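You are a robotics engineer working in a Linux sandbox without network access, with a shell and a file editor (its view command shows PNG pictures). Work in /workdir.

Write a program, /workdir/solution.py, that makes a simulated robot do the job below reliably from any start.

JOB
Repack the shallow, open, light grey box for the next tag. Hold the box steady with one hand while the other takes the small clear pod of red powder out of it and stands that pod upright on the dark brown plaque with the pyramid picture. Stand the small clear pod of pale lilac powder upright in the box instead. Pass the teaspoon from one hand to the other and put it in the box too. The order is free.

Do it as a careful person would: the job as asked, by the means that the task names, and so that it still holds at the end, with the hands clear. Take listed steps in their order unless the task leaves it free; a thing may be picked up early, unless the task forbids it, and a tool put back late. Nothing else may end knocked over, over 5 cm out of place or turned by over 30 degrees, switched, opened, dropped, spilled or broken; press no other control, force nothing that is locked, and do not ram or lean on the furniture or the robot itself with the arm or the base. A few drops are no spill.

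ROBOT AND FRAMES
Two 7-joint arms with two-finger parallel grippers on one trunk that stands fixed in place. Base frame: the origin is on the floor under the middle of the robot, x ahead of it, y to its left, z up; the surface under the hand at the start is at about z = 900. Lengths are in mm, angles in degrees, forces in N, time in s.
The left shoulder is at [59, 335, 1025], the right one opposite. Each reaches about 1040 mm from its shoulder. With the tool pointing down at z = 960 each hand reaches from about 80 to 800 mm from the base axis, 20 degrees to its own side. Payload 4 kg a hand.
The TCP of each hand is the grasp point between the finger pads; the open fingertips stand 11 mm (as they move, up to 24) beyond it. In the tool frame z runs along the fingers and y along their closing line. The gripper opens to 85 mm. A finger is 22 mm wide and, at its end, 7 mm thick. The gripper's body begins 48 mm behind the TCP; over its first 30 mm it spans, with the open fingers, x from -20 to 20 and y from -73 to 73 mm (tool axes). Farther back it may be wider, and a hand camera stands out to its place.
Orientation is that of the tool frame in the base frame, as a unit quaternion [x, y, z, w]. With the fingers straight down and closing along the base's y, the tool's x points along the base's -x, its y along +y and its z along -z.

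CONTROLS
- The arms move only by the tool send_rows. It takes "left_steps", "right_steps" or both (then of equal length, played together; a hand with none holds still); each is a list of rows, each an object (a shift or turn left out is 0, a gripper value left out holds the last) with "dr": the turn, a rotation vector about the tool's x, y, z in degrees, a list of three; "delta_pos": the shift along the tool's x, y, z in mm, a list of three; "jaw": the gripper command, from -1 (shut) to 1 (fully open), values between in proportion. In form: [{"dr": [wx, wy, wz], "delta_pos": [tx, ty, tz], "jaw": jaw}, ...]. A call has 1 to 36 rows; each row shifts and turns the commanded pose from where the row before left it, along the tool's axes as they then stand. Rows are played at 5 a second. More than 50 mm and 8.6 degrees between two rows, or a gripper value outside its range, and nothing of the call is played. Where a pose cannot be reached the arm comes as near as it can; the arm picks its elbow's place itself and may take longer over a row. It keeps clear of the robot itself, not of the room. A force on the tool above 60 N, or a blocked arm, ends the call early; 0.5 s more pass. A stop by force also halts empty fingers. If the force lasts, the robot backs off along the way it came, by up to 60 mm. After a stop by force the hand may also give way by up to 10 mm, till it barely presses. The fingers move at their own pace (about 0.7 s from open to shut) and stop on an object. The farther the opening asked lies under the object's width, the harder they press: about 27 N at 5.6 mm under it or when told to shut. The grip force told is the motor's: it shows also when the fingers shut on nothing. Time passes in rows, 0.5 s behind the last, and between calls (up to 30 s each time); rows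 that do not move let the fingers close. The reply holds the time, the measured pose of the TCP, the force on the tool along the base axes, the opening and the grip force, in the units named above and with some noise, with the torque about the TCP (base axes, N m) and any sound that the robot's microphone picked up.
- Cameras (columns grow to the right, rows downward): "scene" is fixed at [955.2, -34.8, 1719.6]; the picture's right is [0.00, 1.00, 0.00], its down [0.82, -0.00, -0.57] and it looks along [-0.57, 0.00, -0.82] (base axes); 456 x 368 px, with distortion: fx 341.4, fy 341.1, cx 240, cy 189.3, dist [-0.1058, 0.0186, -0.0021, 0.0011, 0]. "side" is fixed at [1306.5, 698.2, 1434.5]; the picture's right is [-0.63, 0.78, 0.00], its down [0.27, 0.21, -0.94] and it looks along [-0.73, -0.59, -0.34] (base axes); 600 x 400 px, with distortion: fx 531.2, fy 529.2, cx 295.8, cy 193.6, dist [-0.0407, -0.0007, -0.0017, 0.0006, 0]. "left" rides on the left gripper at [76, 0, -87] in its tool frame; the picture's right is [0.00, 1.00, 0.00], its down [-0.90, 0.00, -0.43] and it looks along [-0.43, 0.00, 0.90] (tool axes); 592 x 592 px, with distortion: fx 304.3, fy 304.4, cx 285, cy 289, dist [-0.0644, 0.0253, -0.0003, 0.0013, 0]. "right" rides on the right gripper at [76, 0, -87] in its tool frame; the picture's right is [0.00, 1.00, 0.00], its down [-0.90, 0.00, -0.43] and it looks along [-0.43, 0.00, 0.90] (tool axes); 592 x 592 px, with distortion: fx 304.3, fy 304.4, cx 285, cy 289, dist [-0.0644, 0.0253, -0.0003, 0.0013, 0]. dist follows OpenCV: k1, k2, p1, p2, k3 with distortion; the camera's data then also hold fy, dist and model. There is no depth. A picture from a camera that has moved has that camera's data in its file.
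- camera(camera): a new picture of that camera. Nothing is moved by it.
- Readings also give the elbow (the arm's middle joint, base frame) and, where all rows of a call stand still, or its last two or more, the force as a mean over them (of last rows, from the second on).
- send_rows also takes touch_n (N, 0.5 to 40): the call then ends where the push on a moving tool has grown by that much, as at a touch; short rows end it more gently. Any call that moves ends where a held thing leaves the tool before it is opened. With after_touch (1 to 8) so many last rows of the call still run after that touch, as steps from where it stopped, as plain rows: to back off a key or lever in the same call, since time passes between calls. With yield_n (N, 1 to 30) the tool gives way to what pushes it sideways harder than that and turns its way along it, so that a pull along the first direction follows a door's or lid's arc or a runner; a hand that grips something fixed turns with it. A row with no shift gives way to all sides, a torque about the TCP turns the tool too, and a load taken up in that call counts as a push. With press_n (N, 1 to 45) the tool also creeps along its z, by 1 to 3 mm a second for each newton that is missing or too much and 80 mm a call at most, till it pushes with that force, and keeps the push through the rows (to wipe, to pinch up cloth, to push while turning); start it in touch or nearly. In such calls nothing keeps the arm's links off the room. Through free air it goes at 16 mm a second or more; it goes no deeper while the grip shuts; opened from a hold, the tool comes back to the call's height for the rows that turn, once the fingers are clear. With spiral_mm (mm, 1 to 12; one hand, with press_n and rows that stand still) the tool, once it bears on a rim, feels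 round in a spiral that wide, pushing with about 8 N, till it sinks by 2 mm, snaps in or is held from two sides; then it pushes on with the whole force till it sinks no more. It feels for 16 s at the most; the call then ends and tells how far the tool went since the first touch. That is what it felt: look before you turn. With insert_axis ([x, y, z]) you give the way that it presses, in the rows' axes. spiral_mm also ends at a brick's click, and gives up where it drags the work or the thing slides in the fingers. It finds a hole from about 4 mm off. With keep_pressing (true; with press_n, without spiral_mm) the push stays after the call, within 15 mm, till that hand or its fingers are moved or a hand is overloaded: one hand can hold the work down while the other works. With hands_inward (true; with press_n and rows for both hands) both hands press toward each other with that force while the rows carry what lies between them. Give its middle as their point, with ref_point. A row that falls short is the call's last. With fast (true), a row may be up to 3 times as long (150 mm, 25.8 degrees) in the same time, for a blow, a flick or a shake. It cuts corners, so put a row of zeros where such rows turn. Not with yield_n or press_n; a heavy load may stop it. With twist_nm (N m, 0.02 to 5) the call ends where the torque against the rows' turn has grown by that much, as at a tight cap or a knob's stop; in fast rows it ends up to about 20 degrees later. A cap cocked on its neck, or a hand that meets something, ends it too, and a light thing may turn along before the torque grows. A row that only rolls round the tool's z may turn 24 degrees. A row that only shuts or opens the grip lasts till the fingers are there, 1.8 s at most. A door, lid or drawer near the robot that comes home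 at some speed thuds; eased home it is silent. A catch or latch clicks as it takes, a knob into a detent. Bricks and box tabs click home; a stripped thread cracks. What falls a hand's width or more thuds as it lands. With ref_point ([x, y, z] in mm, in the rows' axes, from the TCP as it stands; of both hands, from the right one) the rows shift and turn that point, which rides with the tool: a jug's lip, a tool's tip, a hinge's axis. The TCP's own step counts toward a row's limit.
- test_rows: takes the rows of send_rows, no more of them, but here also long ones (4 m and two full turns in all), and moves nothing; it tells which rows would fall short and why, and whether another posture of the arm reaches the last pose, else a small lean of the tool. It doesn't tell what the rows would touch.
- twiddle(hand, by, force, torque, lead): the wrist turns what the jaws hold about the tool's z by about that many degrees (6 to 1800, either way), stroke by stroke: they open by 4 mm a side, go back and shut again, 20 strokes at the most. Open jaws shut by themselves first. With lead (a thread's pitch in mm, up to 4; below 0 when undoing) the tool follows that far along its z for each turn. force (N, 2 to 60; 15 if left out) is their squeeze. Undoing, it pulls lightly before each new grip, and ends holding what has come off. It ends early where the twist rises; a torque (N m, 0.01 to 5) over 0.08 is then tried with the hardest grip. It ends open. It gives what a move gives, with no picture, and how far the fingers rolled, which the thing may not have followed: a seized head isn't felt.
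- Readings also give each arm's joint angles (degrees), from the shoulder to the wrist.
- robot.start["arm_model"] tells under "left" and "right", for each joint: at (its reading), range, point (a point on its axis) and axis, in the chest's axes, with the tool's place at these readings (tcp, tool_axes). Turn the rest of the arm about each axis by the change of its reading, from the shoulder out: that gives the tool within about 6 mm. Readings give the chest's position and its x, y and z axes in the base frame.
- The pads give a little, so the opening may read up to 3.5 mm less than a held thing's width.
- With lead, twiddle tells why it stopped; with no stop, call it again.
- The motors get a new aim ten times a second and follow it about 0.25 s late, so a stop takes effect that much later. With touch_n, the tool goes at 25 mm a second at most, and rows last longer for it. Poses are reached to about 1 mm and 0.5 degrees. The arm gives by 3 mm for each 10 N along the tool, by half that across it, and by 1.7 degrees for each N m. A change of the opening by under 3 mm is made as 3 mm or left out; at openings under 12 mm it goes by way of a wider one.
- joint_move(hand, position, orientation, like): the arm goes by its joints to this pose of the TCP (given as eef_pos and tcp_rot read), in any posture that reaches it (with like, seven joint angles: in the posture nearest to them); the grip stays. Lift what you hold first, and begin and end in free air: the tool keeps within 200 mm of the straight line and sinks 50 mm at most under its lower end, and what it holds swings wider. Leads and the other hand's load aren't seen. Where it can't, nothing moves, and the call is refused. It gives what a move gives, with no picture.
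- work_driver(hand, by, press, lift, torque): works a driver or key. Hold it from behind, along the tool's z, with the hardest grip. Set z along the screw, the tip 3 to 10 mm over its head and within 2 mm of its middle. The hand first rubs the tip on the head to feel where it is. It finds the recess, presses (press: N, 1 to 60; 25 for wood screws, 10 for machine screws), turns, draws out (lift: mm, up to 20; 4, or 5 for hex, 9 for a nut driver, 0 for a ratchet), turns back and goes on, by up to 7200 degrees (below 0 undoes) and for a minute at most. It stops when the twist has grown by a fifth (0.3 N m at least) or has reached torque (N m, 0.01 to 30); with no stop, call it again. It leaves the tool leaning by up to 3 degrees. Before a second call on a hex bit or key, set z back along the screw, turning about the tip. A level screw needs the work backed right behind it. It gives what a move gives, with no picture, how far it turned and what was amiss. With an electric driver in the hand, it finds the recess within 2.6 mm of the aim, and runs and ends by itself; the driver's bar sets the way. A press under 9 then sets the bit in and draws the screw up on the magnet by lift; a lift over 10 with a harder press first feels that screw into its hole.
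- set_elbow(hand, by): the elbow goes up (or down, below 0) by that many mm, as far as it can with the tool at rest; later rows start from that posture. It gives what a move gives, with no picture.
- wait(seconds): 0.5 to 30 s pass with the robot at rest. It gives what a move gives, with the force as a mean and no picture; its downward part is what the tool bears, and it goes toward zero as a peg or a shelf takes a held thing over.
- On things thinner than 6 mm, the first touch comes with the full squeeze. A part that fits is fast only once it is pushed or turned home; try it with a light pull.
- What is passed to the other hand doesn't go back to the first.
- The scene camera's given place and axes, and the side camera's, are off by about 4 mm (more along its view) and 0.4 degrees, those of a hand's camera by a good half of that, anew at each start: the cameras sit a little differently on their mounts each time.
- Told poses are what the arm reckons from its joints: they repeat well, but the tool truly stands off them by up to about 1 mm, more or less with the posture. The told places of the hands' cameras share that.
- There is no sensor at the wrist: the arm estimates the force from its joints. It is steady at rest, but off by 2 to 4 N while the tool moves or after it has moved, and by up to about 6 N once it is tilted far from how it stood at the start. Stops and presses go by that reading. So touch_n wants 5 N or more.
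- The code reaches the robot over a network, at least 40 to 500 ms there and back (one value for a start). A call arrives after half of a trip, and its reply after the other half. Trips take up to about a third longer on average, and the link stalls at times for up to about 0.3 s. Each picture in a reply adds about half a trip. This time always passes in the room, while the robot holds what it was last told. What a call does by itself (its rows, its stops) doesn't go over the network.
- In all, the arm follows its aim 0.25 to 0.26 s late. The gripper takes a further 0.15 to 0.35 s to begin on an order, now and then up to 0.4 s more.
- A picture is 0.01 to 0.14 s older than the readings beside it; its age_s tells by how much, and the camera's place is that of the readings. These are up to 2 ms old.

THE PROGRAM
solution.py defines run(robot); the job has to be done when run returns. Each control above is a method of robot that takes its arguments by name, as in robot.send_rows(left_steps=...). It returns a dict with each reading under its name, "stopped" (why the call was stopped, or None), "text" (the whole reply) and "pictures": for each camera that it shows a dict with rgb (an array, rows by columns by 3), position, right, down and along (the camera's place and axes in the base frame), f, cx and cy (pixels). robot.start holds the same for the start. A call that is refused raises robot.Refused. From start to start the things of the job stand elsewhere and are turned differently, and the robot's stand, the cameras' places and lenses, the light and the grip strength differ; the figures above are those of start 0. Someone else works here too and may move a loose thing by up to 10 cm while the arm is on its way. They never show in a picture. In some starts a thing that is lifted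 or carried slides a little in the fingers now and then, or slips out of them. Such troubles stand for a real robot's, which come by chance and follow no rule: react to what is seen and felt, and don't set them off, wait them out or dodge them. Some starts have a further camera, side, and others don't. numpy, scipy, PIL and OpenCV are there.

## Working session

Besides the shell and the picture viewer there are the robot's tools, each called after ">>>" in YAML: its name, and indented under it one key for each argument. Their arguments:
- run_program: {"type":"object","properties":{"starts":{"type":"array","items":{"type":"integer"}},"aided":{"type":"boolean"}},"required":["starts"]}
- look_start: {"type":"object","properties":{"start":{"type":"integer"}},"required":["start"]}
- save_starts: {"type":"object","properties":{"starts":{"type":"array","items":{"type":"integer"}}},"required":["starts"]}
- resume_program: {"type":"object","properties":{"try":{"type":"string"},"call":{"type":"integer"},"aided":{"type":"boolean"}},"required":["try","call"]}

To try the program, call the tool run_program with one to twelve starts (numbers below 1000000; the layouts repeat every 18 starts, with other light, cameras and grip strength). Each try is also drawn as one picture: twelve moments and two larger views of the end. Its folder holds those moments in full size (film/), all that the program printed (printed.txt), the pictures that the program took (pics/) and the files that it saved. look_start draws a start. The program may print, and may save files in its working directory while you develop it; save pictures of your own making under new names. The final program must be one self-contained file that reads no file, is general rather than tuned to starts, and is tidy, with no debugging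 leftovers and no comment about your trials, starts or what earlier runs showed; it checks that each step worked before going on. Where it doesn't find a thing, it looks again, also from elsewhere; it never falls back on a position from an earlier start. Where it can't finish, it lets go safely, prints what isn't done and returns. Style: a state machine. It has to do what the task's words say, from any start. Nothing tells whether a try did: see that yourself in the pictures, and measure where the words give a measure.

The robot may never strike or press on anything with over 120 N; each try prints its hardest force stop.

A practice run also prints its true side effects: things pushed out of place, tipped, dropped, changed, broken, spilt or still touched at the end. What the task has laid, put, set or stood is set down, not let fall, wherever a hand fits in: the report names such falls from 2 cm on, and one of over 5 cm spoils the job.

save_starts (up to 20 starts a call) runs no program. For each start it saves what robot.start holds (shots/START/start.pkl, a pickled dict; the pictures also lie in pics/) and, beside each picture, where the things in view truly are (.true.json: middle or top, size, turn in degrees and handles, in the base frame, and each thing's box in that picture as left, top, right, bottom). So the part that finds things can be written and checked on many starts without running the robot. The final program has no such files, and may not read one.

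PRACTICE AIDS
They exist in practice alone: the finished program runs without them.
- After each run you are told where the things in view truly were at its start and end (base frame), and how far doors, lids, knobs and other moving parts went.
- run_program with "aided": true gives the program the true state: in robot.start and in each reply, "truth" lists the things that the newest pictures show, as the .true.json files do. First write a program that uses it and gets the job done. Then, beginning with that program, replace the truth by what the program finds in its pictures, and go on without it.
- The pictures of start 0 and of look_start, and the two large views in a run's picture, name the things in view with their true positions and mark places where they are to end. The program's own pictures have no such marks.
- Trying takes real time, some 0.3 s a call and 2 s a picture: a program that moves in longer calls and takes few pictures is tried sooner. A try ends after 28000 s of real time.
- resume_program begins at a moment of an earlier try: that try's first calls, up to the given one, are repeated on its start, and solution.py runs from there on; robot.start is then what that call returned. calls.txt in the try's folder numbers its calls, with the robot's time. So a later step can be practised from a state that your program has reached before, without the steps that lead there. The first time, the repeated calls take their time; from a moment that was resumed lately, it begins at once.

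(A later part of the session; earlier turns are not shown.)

View /workdir/pics/scenes0.png

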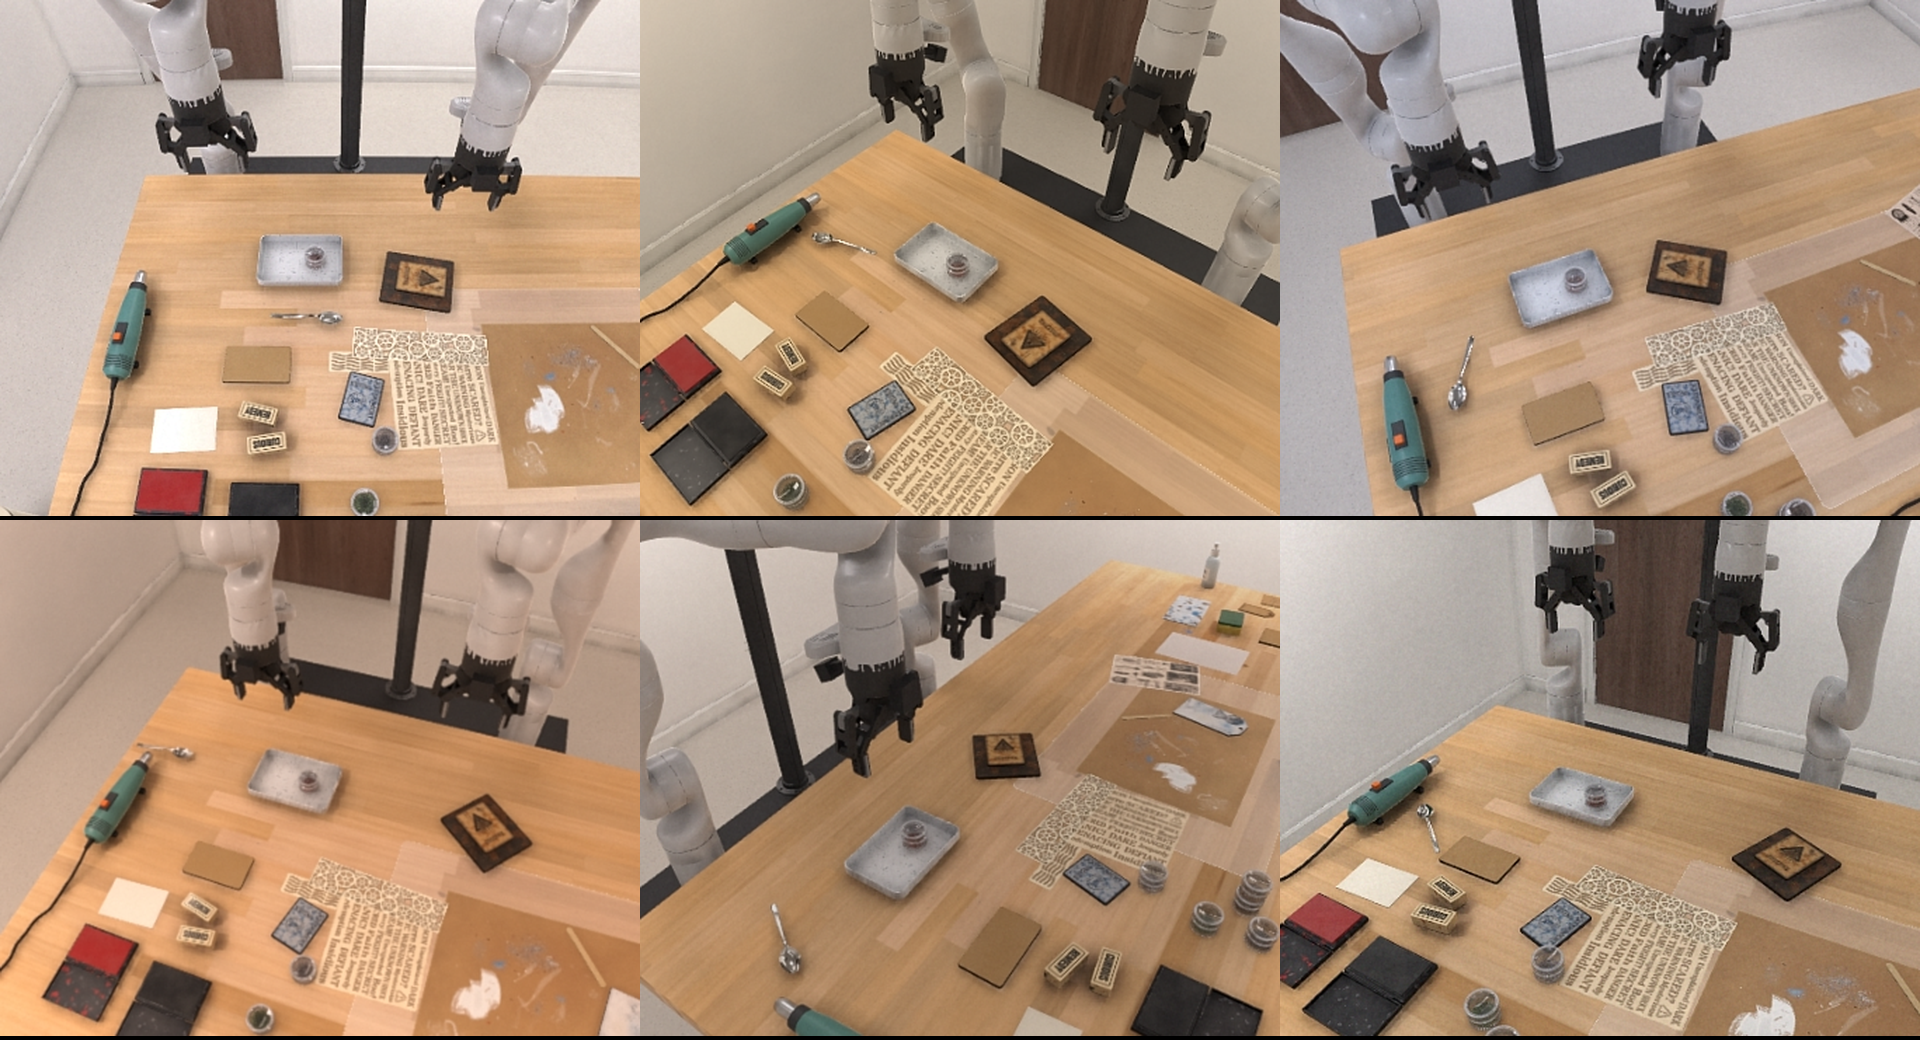

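View /workdir/pics/scenes1.png

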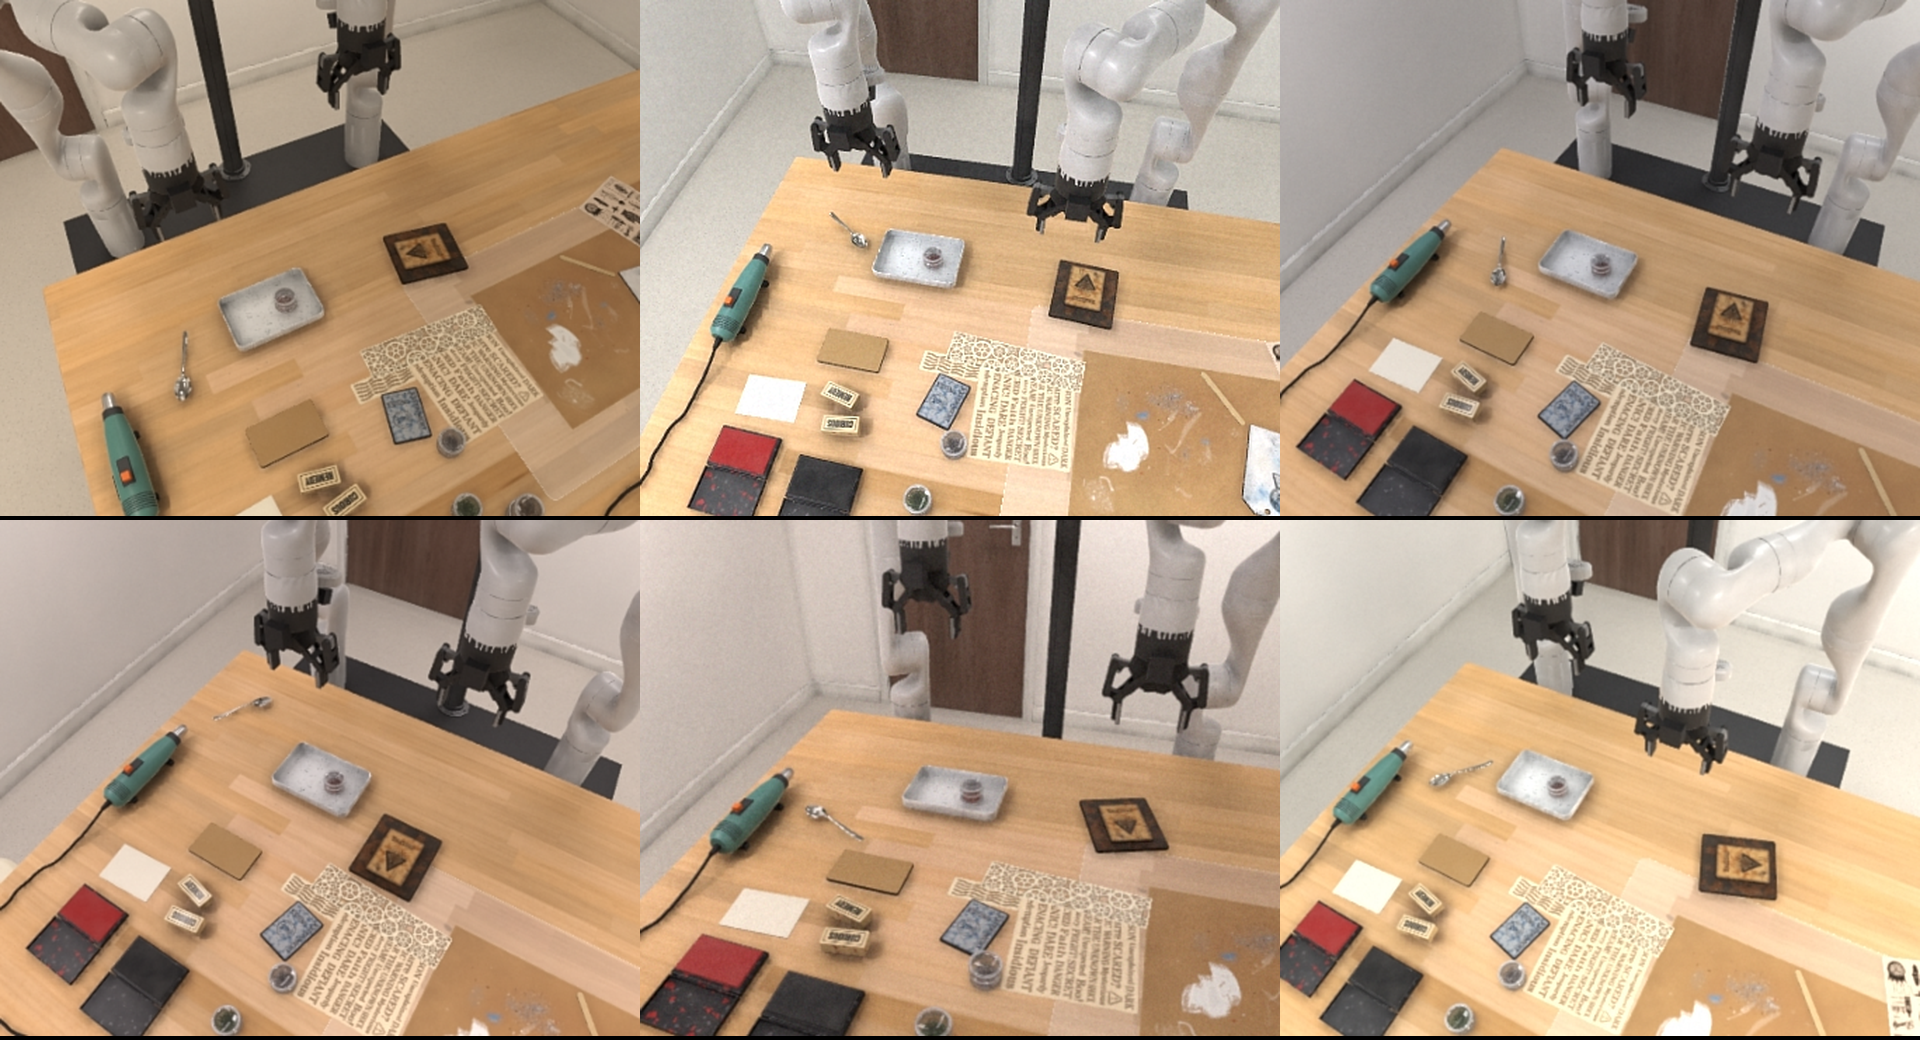

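View /workdir/pics/scenes2.png

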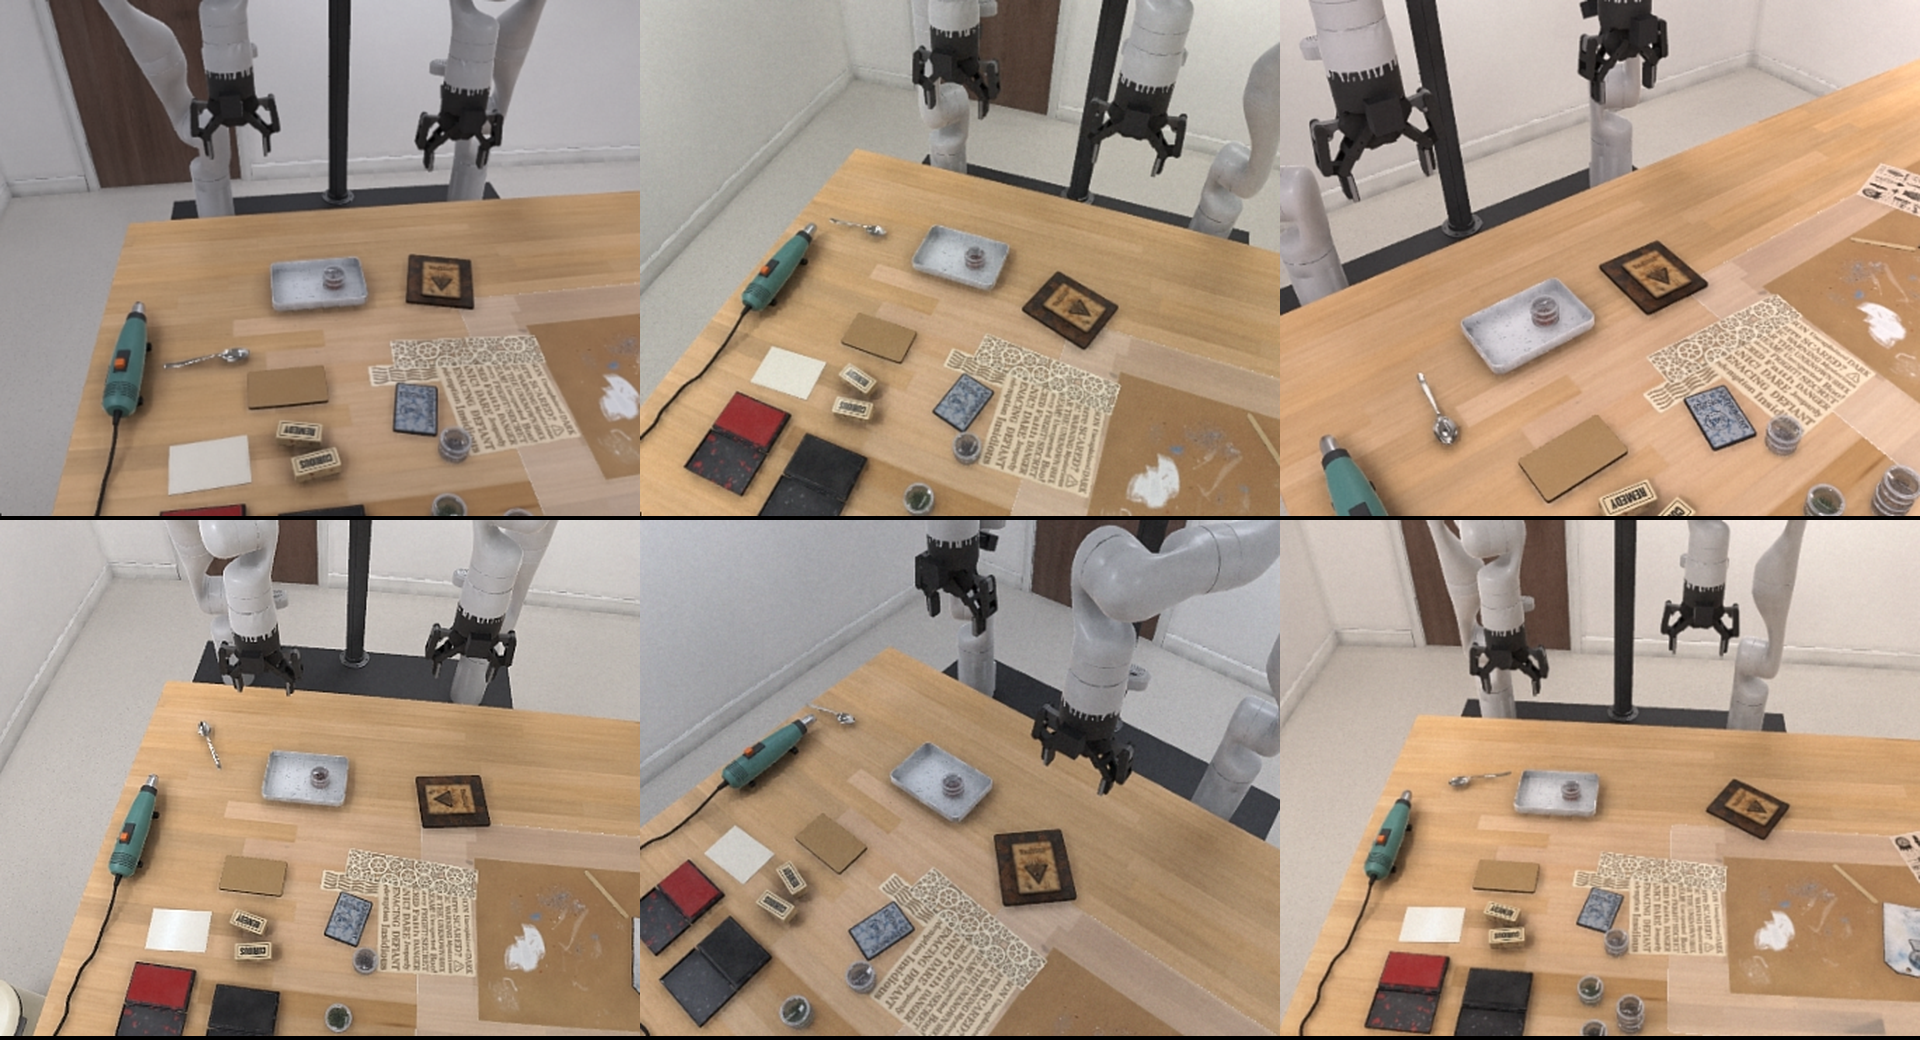

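```bash
cd /workdir; python3 -c "
from PIL import Image
W=Image.new('RGB',(3*592,2*592))
for i,s in enumerate([3,5,16]):
    W.paste(Image.open(f'shots/{s}/pics/000_right.png'),(i*592,0))
    W.paste(Image.open(f'shots/{s}/pics/000_left.png'),(i*592,592))
W.save('pics/hands.png')
W=Image.new('RGB',(3*600,3*400))
for i,s in enumerate([0,1,2,3,4,5,6,7,8]):
    W.paste(Image.open(f'shots/{s}/pics/000_side.png'),((i%3)*600,(i//3)*400))
W.save('pics/sides.png')
"
```

```text
(no output)
```

View /workdir/pics/hands.png

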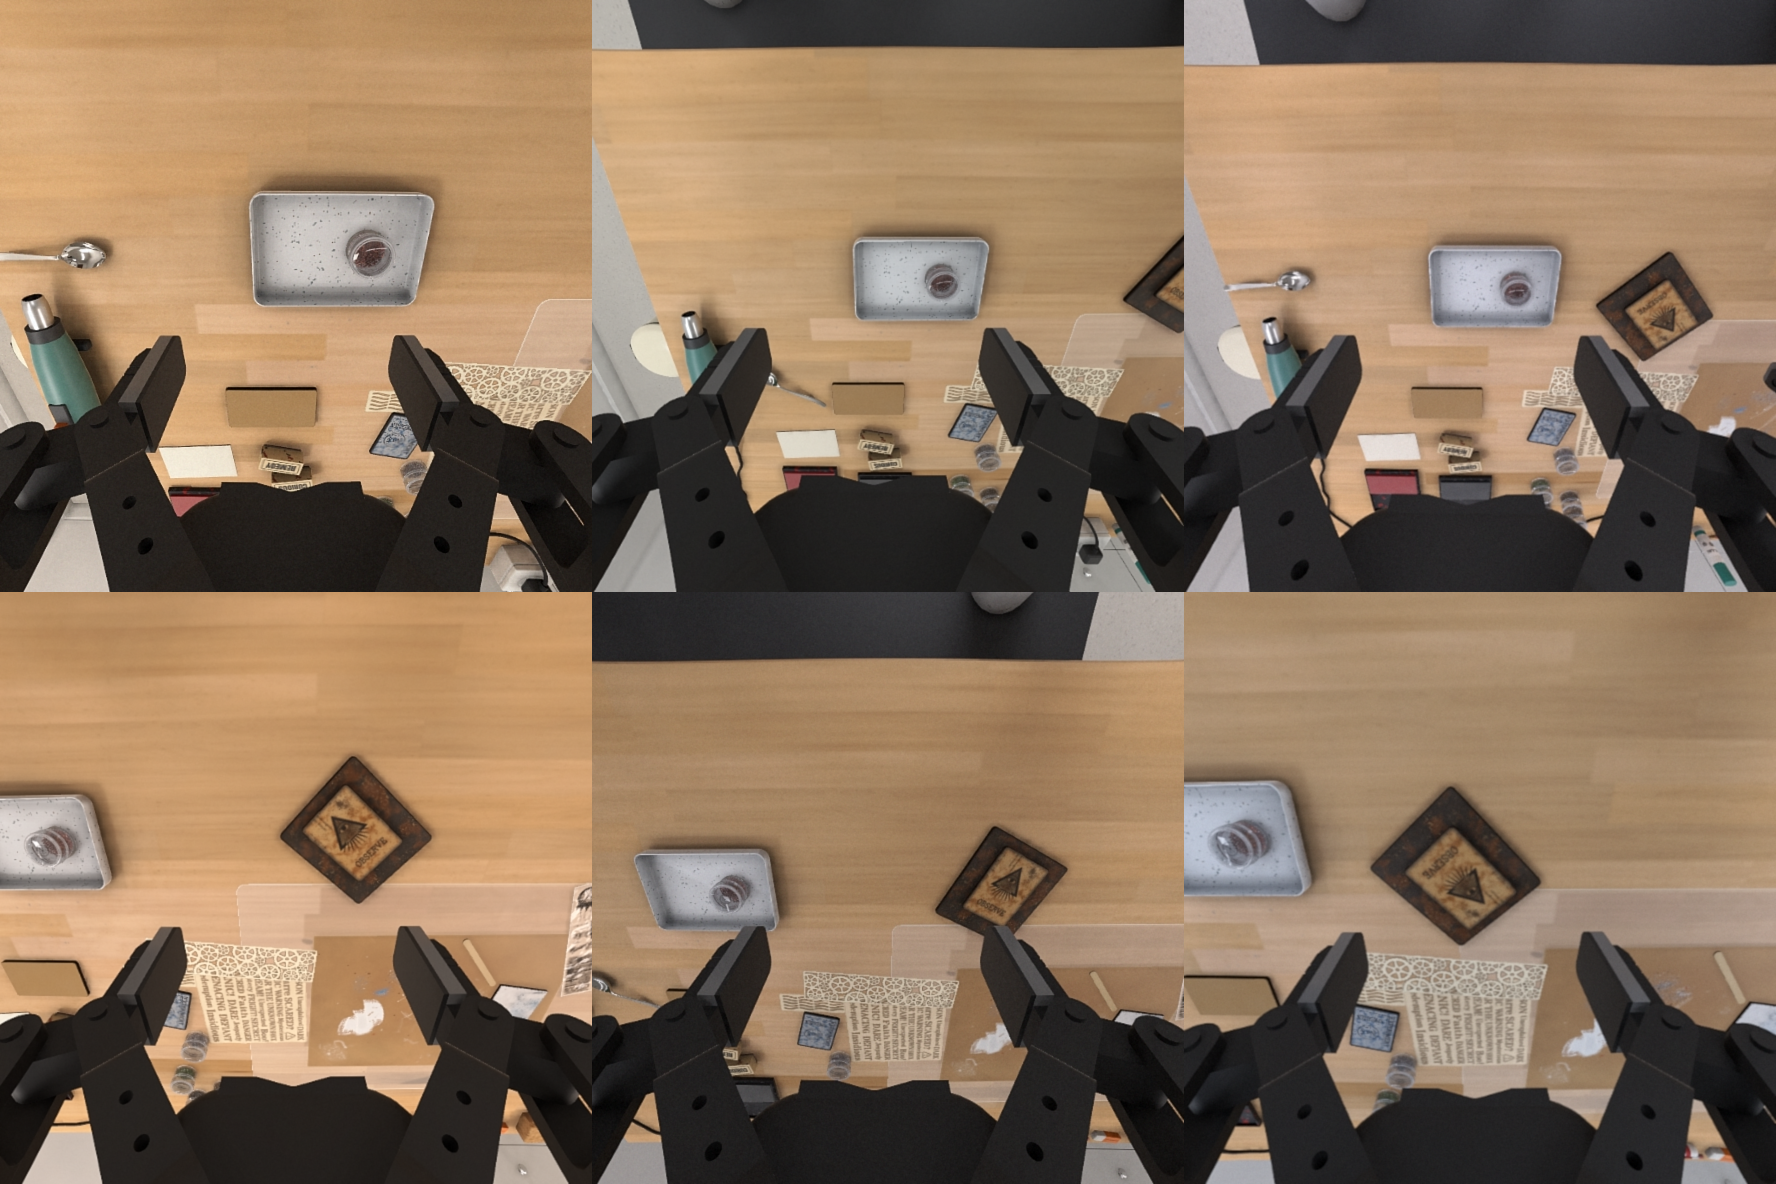

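View /workdir/pics/sides.png

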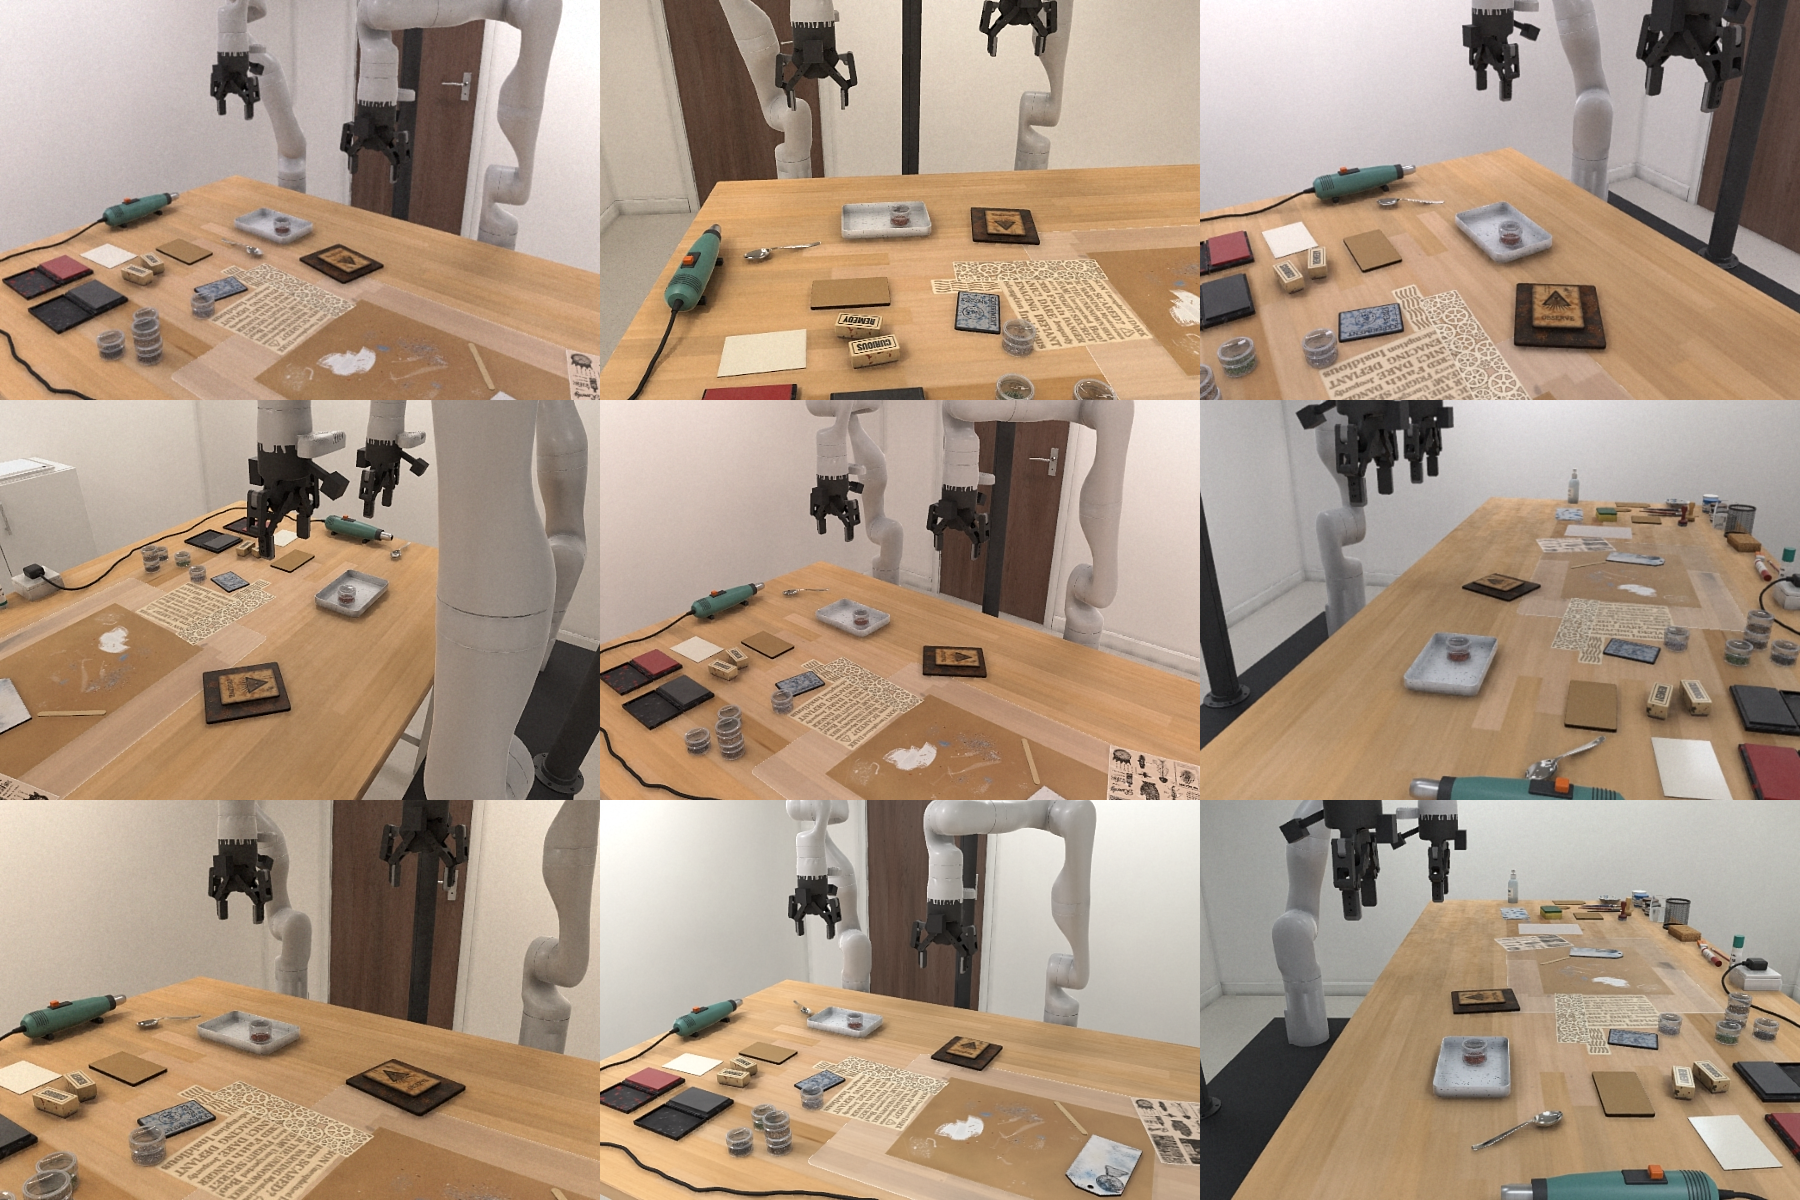

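```bash
mkdir -p /workdir/dev; cd /workdir; cat > dev/base.py <<'E'
import numpy as np, cv2, pickle, math
from scipy.spatial.transform import Rotation as Rot

def frame(azimuth, tilt=0.0):
    """camera side towards azimuth; tilt>0 swings the fingers towards the camera side"""
    a=math.radians(azimuth); t=math.radians(tilt)
    u=np.array([math.cos(a),math.sin(a),0.]); d=np.array([0,0,-1.])
    z=d*math.cos(t)+u*math.sin(t); x=u*math.cos(t)-d*math.sin(t)
    return np.column_stack([x,np.cross(z,x),z])
CAM=np.array([76.,0,-87]); LOOK=np.array([-.4313,0,.9022])
class Rob:
    def __init__(s,robot):
        s.r=robot; s.last=robot.start; s.n=0
    def pose(s,h):
        return np.array(s.last[h+'_eef_pos'],float), Rot.from_quat(s.last[h+'_tcp_rot']).as_matrix()
    def rows(s,h,way,step=45,deg=8,jaw=None):
        p,R=s.pose(h); out=[]
        for q,Q in way:
            q=np.array(q,float)
            w=Rot.from_matrix(R.T@Q).as_rotvec()
            n=max(1,math.ceil(np.linalg.norm(q-p)/step),math.ceil(np.degrees(np.linalg.norm(w))/deg))
            d=(q-p)/n
            for k in range(n):
                row={'delta_pos':(R.T@d).tolist(),'dr':np.degrees(w/n).tolist()}
                if jaw is not None: row['jaw']=jaw
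                out.append(row); R=R@Rot.from_rotvec(w/n).as_matrix()
            p=q
        return out
    def send(s,h,rows,**kw):
        for i in range(0,len(rows),36):
            s.last=s.r.send_rows(**{h+'_steps':rows[i:i+36]},**kw)
            if s.last['stopped']: print('STOP',s.last['stopped']); break
        return s.last
    def go(s,h,p,R,step=45,deg=8,jaw=None,**kw):
        r=s.send(h,s.rows(h,[(p,R)],step,deg,jaw),**kw)
        q,Q=s.pose(h)
        print('go',h,np.round(p,1),'err',np.round(q-p,1),round(np.degrees(Rot.from_matrix(Q.T@R).magnitude()),1),'j',r[h+'_joint angles'],'elb',r[h+'_elbow'],'F',r[h+'_force'],'gap',r[h+'_finger_gap'],r[h+'_gripper_force'],'t',r['time'],list(r.get('pictures',{})))
        return r
    def roll(s,h,a):
        n=math.ceil(abs(a)/20)
        return s.send(h,[{'dr':[0,0,a/n]}]*n)
    def jaw(s,h,mm,n=1):
        r=s.send(h,[{'jaw':mm/42.5-1}]*n); print('jaw',h,mm,r[h+'_finger_gap'],r[h+'_gripper_force'],r[h+'_force'],r['time']); return r
    def aim(s,h,target,dist,az,tilt,**kw):
        R=frame(az,tilt); c=np.array(target,float)-R@LOOK*dist
        return s.go(h,c-R@CAM,R,**kw)
    def shot(s,c,tag):
        r=s.r.camera(camera=c); s.last={**s.last,**r}
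        pickle.dump({k:v for k,v in s.last.items()},open(f'{s.n:02d}_{tag}.pkl','wb')); s.n+=1
        return r
def truth(r,name):
    T=r['truth']
    if isinstance(T,dict): T=T.get('things',T)
    for t in T:
        if t['name']==name and 'centre' in t: return t
E
cat > dev/e1.py <<'E'
def run(robot):
    b=Rob(robot)
    print(type(robot.start['truth']), str(robot.start['truth'])[:300])
    tray=np.array(truth(robot.start,'powder tray')['centre']); sp=truth(robot.start,'teaspoon'); pl=np.array(truth(robot.start,'rust plaque')['centre'])
    lil=tray+[365,152,3]
    r=b.roll('left',-180); print(r['text']); print(list(r))
    b.roll('right',180)
    b.aim('left',pl,250,0,25); r=b.shot('left','plaque'); print(list(r)); print(r['text'][:600])
    b.aim('left',pl,160,0,25); b.shot('left','plaque')
    b.aim('left',lil,250,-20,45); b.shot('left','lilac')
    b.aim('left',lil,170,-20,45); b.shot('left','lilac')
    b.aim('left',lil+[70,0,0],230,-20,65); b.shot('left','lilac')
    b.go('left',[450,250,1100],frame(0,0))
    b.aim('right',tray,250,0,25); b.shot('right','tray')
    b.aim('right',tray,170,0,25); b.shot('right','tray')
    b.aim('right',sp['centre'],170,sp['yaw'],25); b.shot('right','spoon')
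    b.aim('right',sp['centre'],170,sp['yaw']+90,0); b.shot('right','spoon')
    b.aim('right',sp['centre'],170,sp['yaw']+90,-25); b.shot('right','spoon')
    b.shot('side','side')
E
cat dev/base.py dev/e1.py > solution.py
```

```text
(no output)
```

>>> run_program:
  starts: [6]
  aided: true

```text
start 6: the program ran to its end; ended at 26 s after 24 calls; force stops 0; side effects: none; picture: runs/002_start6/film.png
truly, at the start (base frame, mm): powder tray middle [500.0, -110.0, 911.0], turned -90.0 degrees; red powder jar middle [500.0, -80.0, 918.0], turned -90.0 degrees; rust plaque middle [515.0, 218.0, 907.0], turned 168.0 degrees; lilac powder jar middle [865.0, 42.0, 914.0], turned 160.0 degrees; powder tray top [500.0, -110.0, 904.0], turned -90.0 degrees; teaspoon middle [533.0, -292.0, 907.0], turned -20.0 degrees; red powder lid middle [500.0, -80.0, 929.0], turned -90.0 degrees; long board middle [725.0, -180.0, 903.0], turned -90.0 degrees; heat tool middle [665.0, -425.0, 928.0], turned -90.0 degrees; heat tool switch middle [700.0, -425.0, 961.0], slid to 0.0 (shut 0.0, open 12.0); wave stencil middle [719.0, 4.0, 900.0], its own corners [[701.0, 60.0, 901.0], [697.0, -50.0, 900.0], [737.0, -51.0, 900.0], [741.0, 59.0, 901.0]], 100% lying open
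truly, at the end (base frame, mm): powder tray middle [500.0, -110.0, 911.0], turned -90.0 degrees; red powder jar middle [500.0, -80.0, 918.0], turned -90.0 degrees; rust plaque middle [515.0, 218.0, 907.0], turned 168.0 degrees; lilac powder jar middle [865.0, 42.0, 914.0], turned 160.0 degrees; powder tray top [500.0, -110.0, 904.0], turned -90.0 degrees; teaspoon middle [533.0, -292.0, 907.0], turned -20.0 degrees; red powder lid middle [500.0, -80.0, 929.0], turned -90.0 degrees; heat tool middle [665.0, -425.0, 928.0], turned -90.0 degrees; long board middle [725.0, -180.0, 903.0], turned -90.0 degrees; heat tool switch middle [700.0, -425.0, 961.0], slid to 0.0 (shut 0.0, open 12.0); remedy word stamp middle [820.0, -168.0, 912.0], turned -103.0 degrees; cream mount board middle [845.0, -295.0, 901.0], turned -86.0 degrees; wave stencil middle [719.0, 4.0, 900.0], its own corners [[701.0, 60.0, 901.0], [697.0, -50.0, 900.0], [737.0, -51.0, 900.0], [741.0, 59.0, 901.0]], 100% lying open; gear stencil middle [688.0, 118.0, 901.0], its own corners [[667.0, 245.0, 902.0], [647.0, -4.0, 900.0], [709.0, -9.0, 901.0], [729.0, 240.0, 902.0]], 100% lying open; curious word stamp middle [870.0, -150.0, 912.0], turned -81.0 degrees; blue art tile middle [788.0, 7.0, 902.0], turned -105.0 degrees
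truly, parts that move: heat tool switch slides from 0 (shut) to 12 (open) mm: 0 at the start, 0 to 0 on the way, 0 at the end
t joints allow a turn about the tool's z of: [200.0, -140.0]
chest position: [0.1, -0.0, 1024.8]
chest axes: [[1.0, 0.0, 0.0], [0.0, 1.0, 0.0], [0.0, 0.0, 1.0]]
['stopped', 'text', 'time', 'left_eef_pos', 'left_tcp_rot', 'left_force', 'left_moment', 'left_finger_gap', 'left_gripper_force', 'left_joint angles', 'left_elbow', 'right_eef_pos', 'right_tcp_rot', 'right_force', 'right_moment', 'right_finger_gap', 'right_gripper_force', 'right_joint angles', 'right_elbow', "left joints allow a turn about the tool's z of", 'chest position', 'chest axes', 'truth', 'pictures']
go left [ 485.3  218.  1046. ] err [-1.2  1.4  0.5] 0.6 j [27.0, 3.0, 7.1, 108.9, 11.0, 45.3, -26.6] elb [82.9, 323.8, 1445.0] F [-1.4, 0.3, 0.9] gap 85.1 0.0 t 8.7 []
['stopped', 'text', 'taken', 'truth', 'pictures']
taken
go left [484.4 218.  956. ] err [-0.2 -0.9 -1. ] 0.2 j [27.7, 10.1, 7.8, 120.4, 16.2, 26.9, -33.1] elb [128.1, 300.1, 1439.1] F [-0.3, -0.1, 2.0] gap 85.1 0.0 t 9.9 []
go left [ 794.1   67.8 1034.5] err [ 0.9 -0.2  0. ] 0.2 j [15.4, 39.1, -7.5, 69.5, 9.7, 26.7, -6.0] elb [317.0, 265.0, 1352.1] F [-1.1, 0.4, 0.9] gap 85.1 0.0 t 12.3 []
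go left [819.1  58.7 959. ] err [ 0.5 -0.2  1.1] 0.4 j [16.6, 46.6, -5.8, 69.4, 10.3, 19.1, -6.9] elb [353.8, 247.8, 1314.0] F [-0.6, -0.4, 1.2] gap 85.1 0.0 t 13.3 []
go left [841.6  76.  986. ] err [-0.8 -0.6  0.1] 0.6 j [16.3, 45.6, -1.0, 84.4, 9.8, -15.1, -8.1] elb [349.9, 251.0, 1319.0] F [0.2, -1.1, 4.3] gap 85.1 0.0 t 14.6 []
go left [ 450  250 1100] err [-0.3 -0.4 -0.4] 0.6 j [9.7, 11.4, -2.6, 83.8, 0.9, 84.3, -12.5] elb [141.9, 321.1, 1437.0] F [1.2, 0.3, -1.0] gap 85.1 0.1 t 17.3 []
go right [ 470.3 -110.  1050. ] err [ 0.2 -0.8  1.1] 0.1 j [94.9, 15.1, 71.8, 103.6, -4.6, 48.9, -24.4] elb [59.9, -213.9, 1429.0] F [1.8, 0.6, -0.7] gap 85.1 0.1 t 18.6 []
go right [ 469.5 -110.   970. ] err [ 1.   0.8 -0.7] 0.1 j [85.8, 21.1, 62.7, 113.3, -12.4, 34.5, -19.6] elb [80.2, -175.2, 1414.9] F [0.9, -0.3, -1.2] gap 85.1 0.0 t 19.6 []
go right [ 504.4 -281.6  966. ] err [-0.6 -0.1 -0.2] 0.1 j [68.9, 19.4, 68.0, 117.5, -13.9, 32.4, -15.5] elb [120.8, -198.0, 1420.0] F [0.2, 1.1, -1.3] gap 85.1 0.1 t 21.2 []
go right [ 532.1 -294.5  973.4] err [0.3 0.6 0.3] 0.4 j [24.4, 27.4, 31.0, 87.5, -14.7, 69.1, 79.4] elb [242.0, -254.1, 1397.2] F [0.7, -0.8, -0.6] gap 85.1 0.1 t 24.2 []
go right [ 541.8 -267.9  968.3] err [ 0.  -0.1  1.2] 0.3 j [38.2, 41.2, 36.7, 72.2, -1.1, 84.3, 63.6] elb [284.1, -162.0, 1339.1] F [-0.1, -2.3, 1.7] gap 85.1 0.1 t 25.7 []
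```

```bash
cd /workdir; ls -R runs/002_start6 | head -60; head -c 1500 runs/002_start6/printed.txt; cat runs/002_start6/calls.txt | cut -c1-150 | head -8
cat > dev/mont.py <<'E'
import sys
from PIL import Image
def mont(fs,out,cols=3,crop=None,scale=1):
    ims=[Image.open(f).convert('RGB') if isinstance(f,str) else Image.fromarray(f) for f in fs]
    if crop: ims=[i.crop(crop) for i in ims]
    ims=[i.resize((int(i.width*scale),int(i.height*scale)),Image.LANCZOS) for i in ims]
    w=max(i.width for i in ims); h=max(i.height for i in ims)
    W=Image.new('RGB',(cols*w,h*((len(ims)+cols-1)//cols)))
    for k,i in enumerate(ims): W.paste(i,((k%cols)*w,(k//cols)*h))
    W.save(out)
if __name__=='__main__':
    mont(sys.argv[4:],sys.argv[1],int(sys.argv[2]),scale=float(sys.argv[3]))
E
python3 dev/mont.py pics/m.png 4 0.8 $(ls runs/002_start6/pics/*.png | grep -v 000_)
```

```text
runs/002_start6:
00_plaque.pkl
01_plaque.pkl
02_lilac.pkl
03_lilac.pkl
04_lilac.pkl
05_tray.pkl
06_tray.pkl
07_spoon.pkl
08_spoon.pkl
09_spoon.pkl
10_side.pkl
calls.txt
film
film.png
pics
printed.txt
solution.py

runs/002_start6/film:
00_0s.png
01_0s.png
02_7s.png
03_7s.png
04_12s.png
05_12s.png
06_19s.png
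07_19s.png
08_24s.png
09_24s.png
10_26s.png
11_26s.png

runs/002_start6/pics:
000_left.json
000_left.png
000_right.json
000_right.png
000_scene.json
000_scene.png
000_side.json
000_side.png
005_left.json
005_left.png
007_left.json
007_left.png
010_left.json
010_left.png
012_left.json
012_left.png
014_left.json
014_left.png
018_right.json
018_right.png
020_right.json
020_right.png
022_right.json
022_right.png
025_right.json
025_right.png
<class 'list'> [{'name': 'powder tray', 'centre': [500.0, -110.0, 911.0], 'size': [170.0, 115.0, 22.0], 'yaw': -90.0, 'tilt': 0, 'foot_top_z': [900.0, 922.0]}, {'name': 'red powder jar', 'centre': [500.0, -80.0, 918.0], 'size': [41.0, 41.0, 28.0], 'yaw': -90.0, 'tilt': 0, 'foot_top_z': [904.0, 932.0]}, {'name': 'r
time: 3.8
left_eef_pos: [345.1, 150.2, 1193.7]
left_tcp_rot: [1.0, 0.0, 0.001, 0.0]
left_force: [-0.2, 0.4, 0.1]
left_moment: [-0.15, 0.04, 0.18]
left_finger_gap: 85.1
left_gripper_force: 0.1
left_joint angles: [34.4, 3.7, 2.6, 75.6, -0.1, 100.6, -31.9]
left_elbow: [85.0, 319.3, 1444.9]
right_eef_pos: [416.3, -195.8, 1112.8]
right_tcp_rot: [0.0, 1.0, 0.0, 0.0]
right_force: [0.0, -0.2, -0.2]
right_moment: [0.04, -0.03, 0.0]
right_finger_gap: 85.1
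right_gripper_force: 0.0
right_joint angles: [-20.8, 15.7, -55.2, 82.8, 12.8, 88.2, 146.1]
right_elbow: [159.0, -375.9, 1430.8]
left joints allow a turn about the tool's z of: [200.0, -140.0]
chest position: [0.1, -0.0, 1024.8]
chest axes: [[1.0, 0.0, 0.0], [0.0, 1.0, 0.0], [0.0, 0.0, 1.0]]
['stopped', 'text', 'time', 'left_eef_pos', 'left_tcp_rot', 'left_force', 'left_moment', 'left_finger_gap', 'left_gripper_force', 'left_joint angles', 'left_elbow', 'right_eef_pos', 'right_tcp_rot', 'right_force', 'right_moment', 'right_finger_gap', 'right_gripper_force', 'right_joint angles', 'right_elbow', "left joints allow a turn about the tool's z of", 'chest position', 'chest axes', 'truth', 'pictures']
go left [ 485.3  218.  1046. 1 3.8 s send_rows
2 7.1 s send_rows
3 8.7 s send_rows
4 8.7 s camera
5 9.9 s send_rows
6 10.0 s camera
7 12.3 s send_rows
8 12.4 s camera
```

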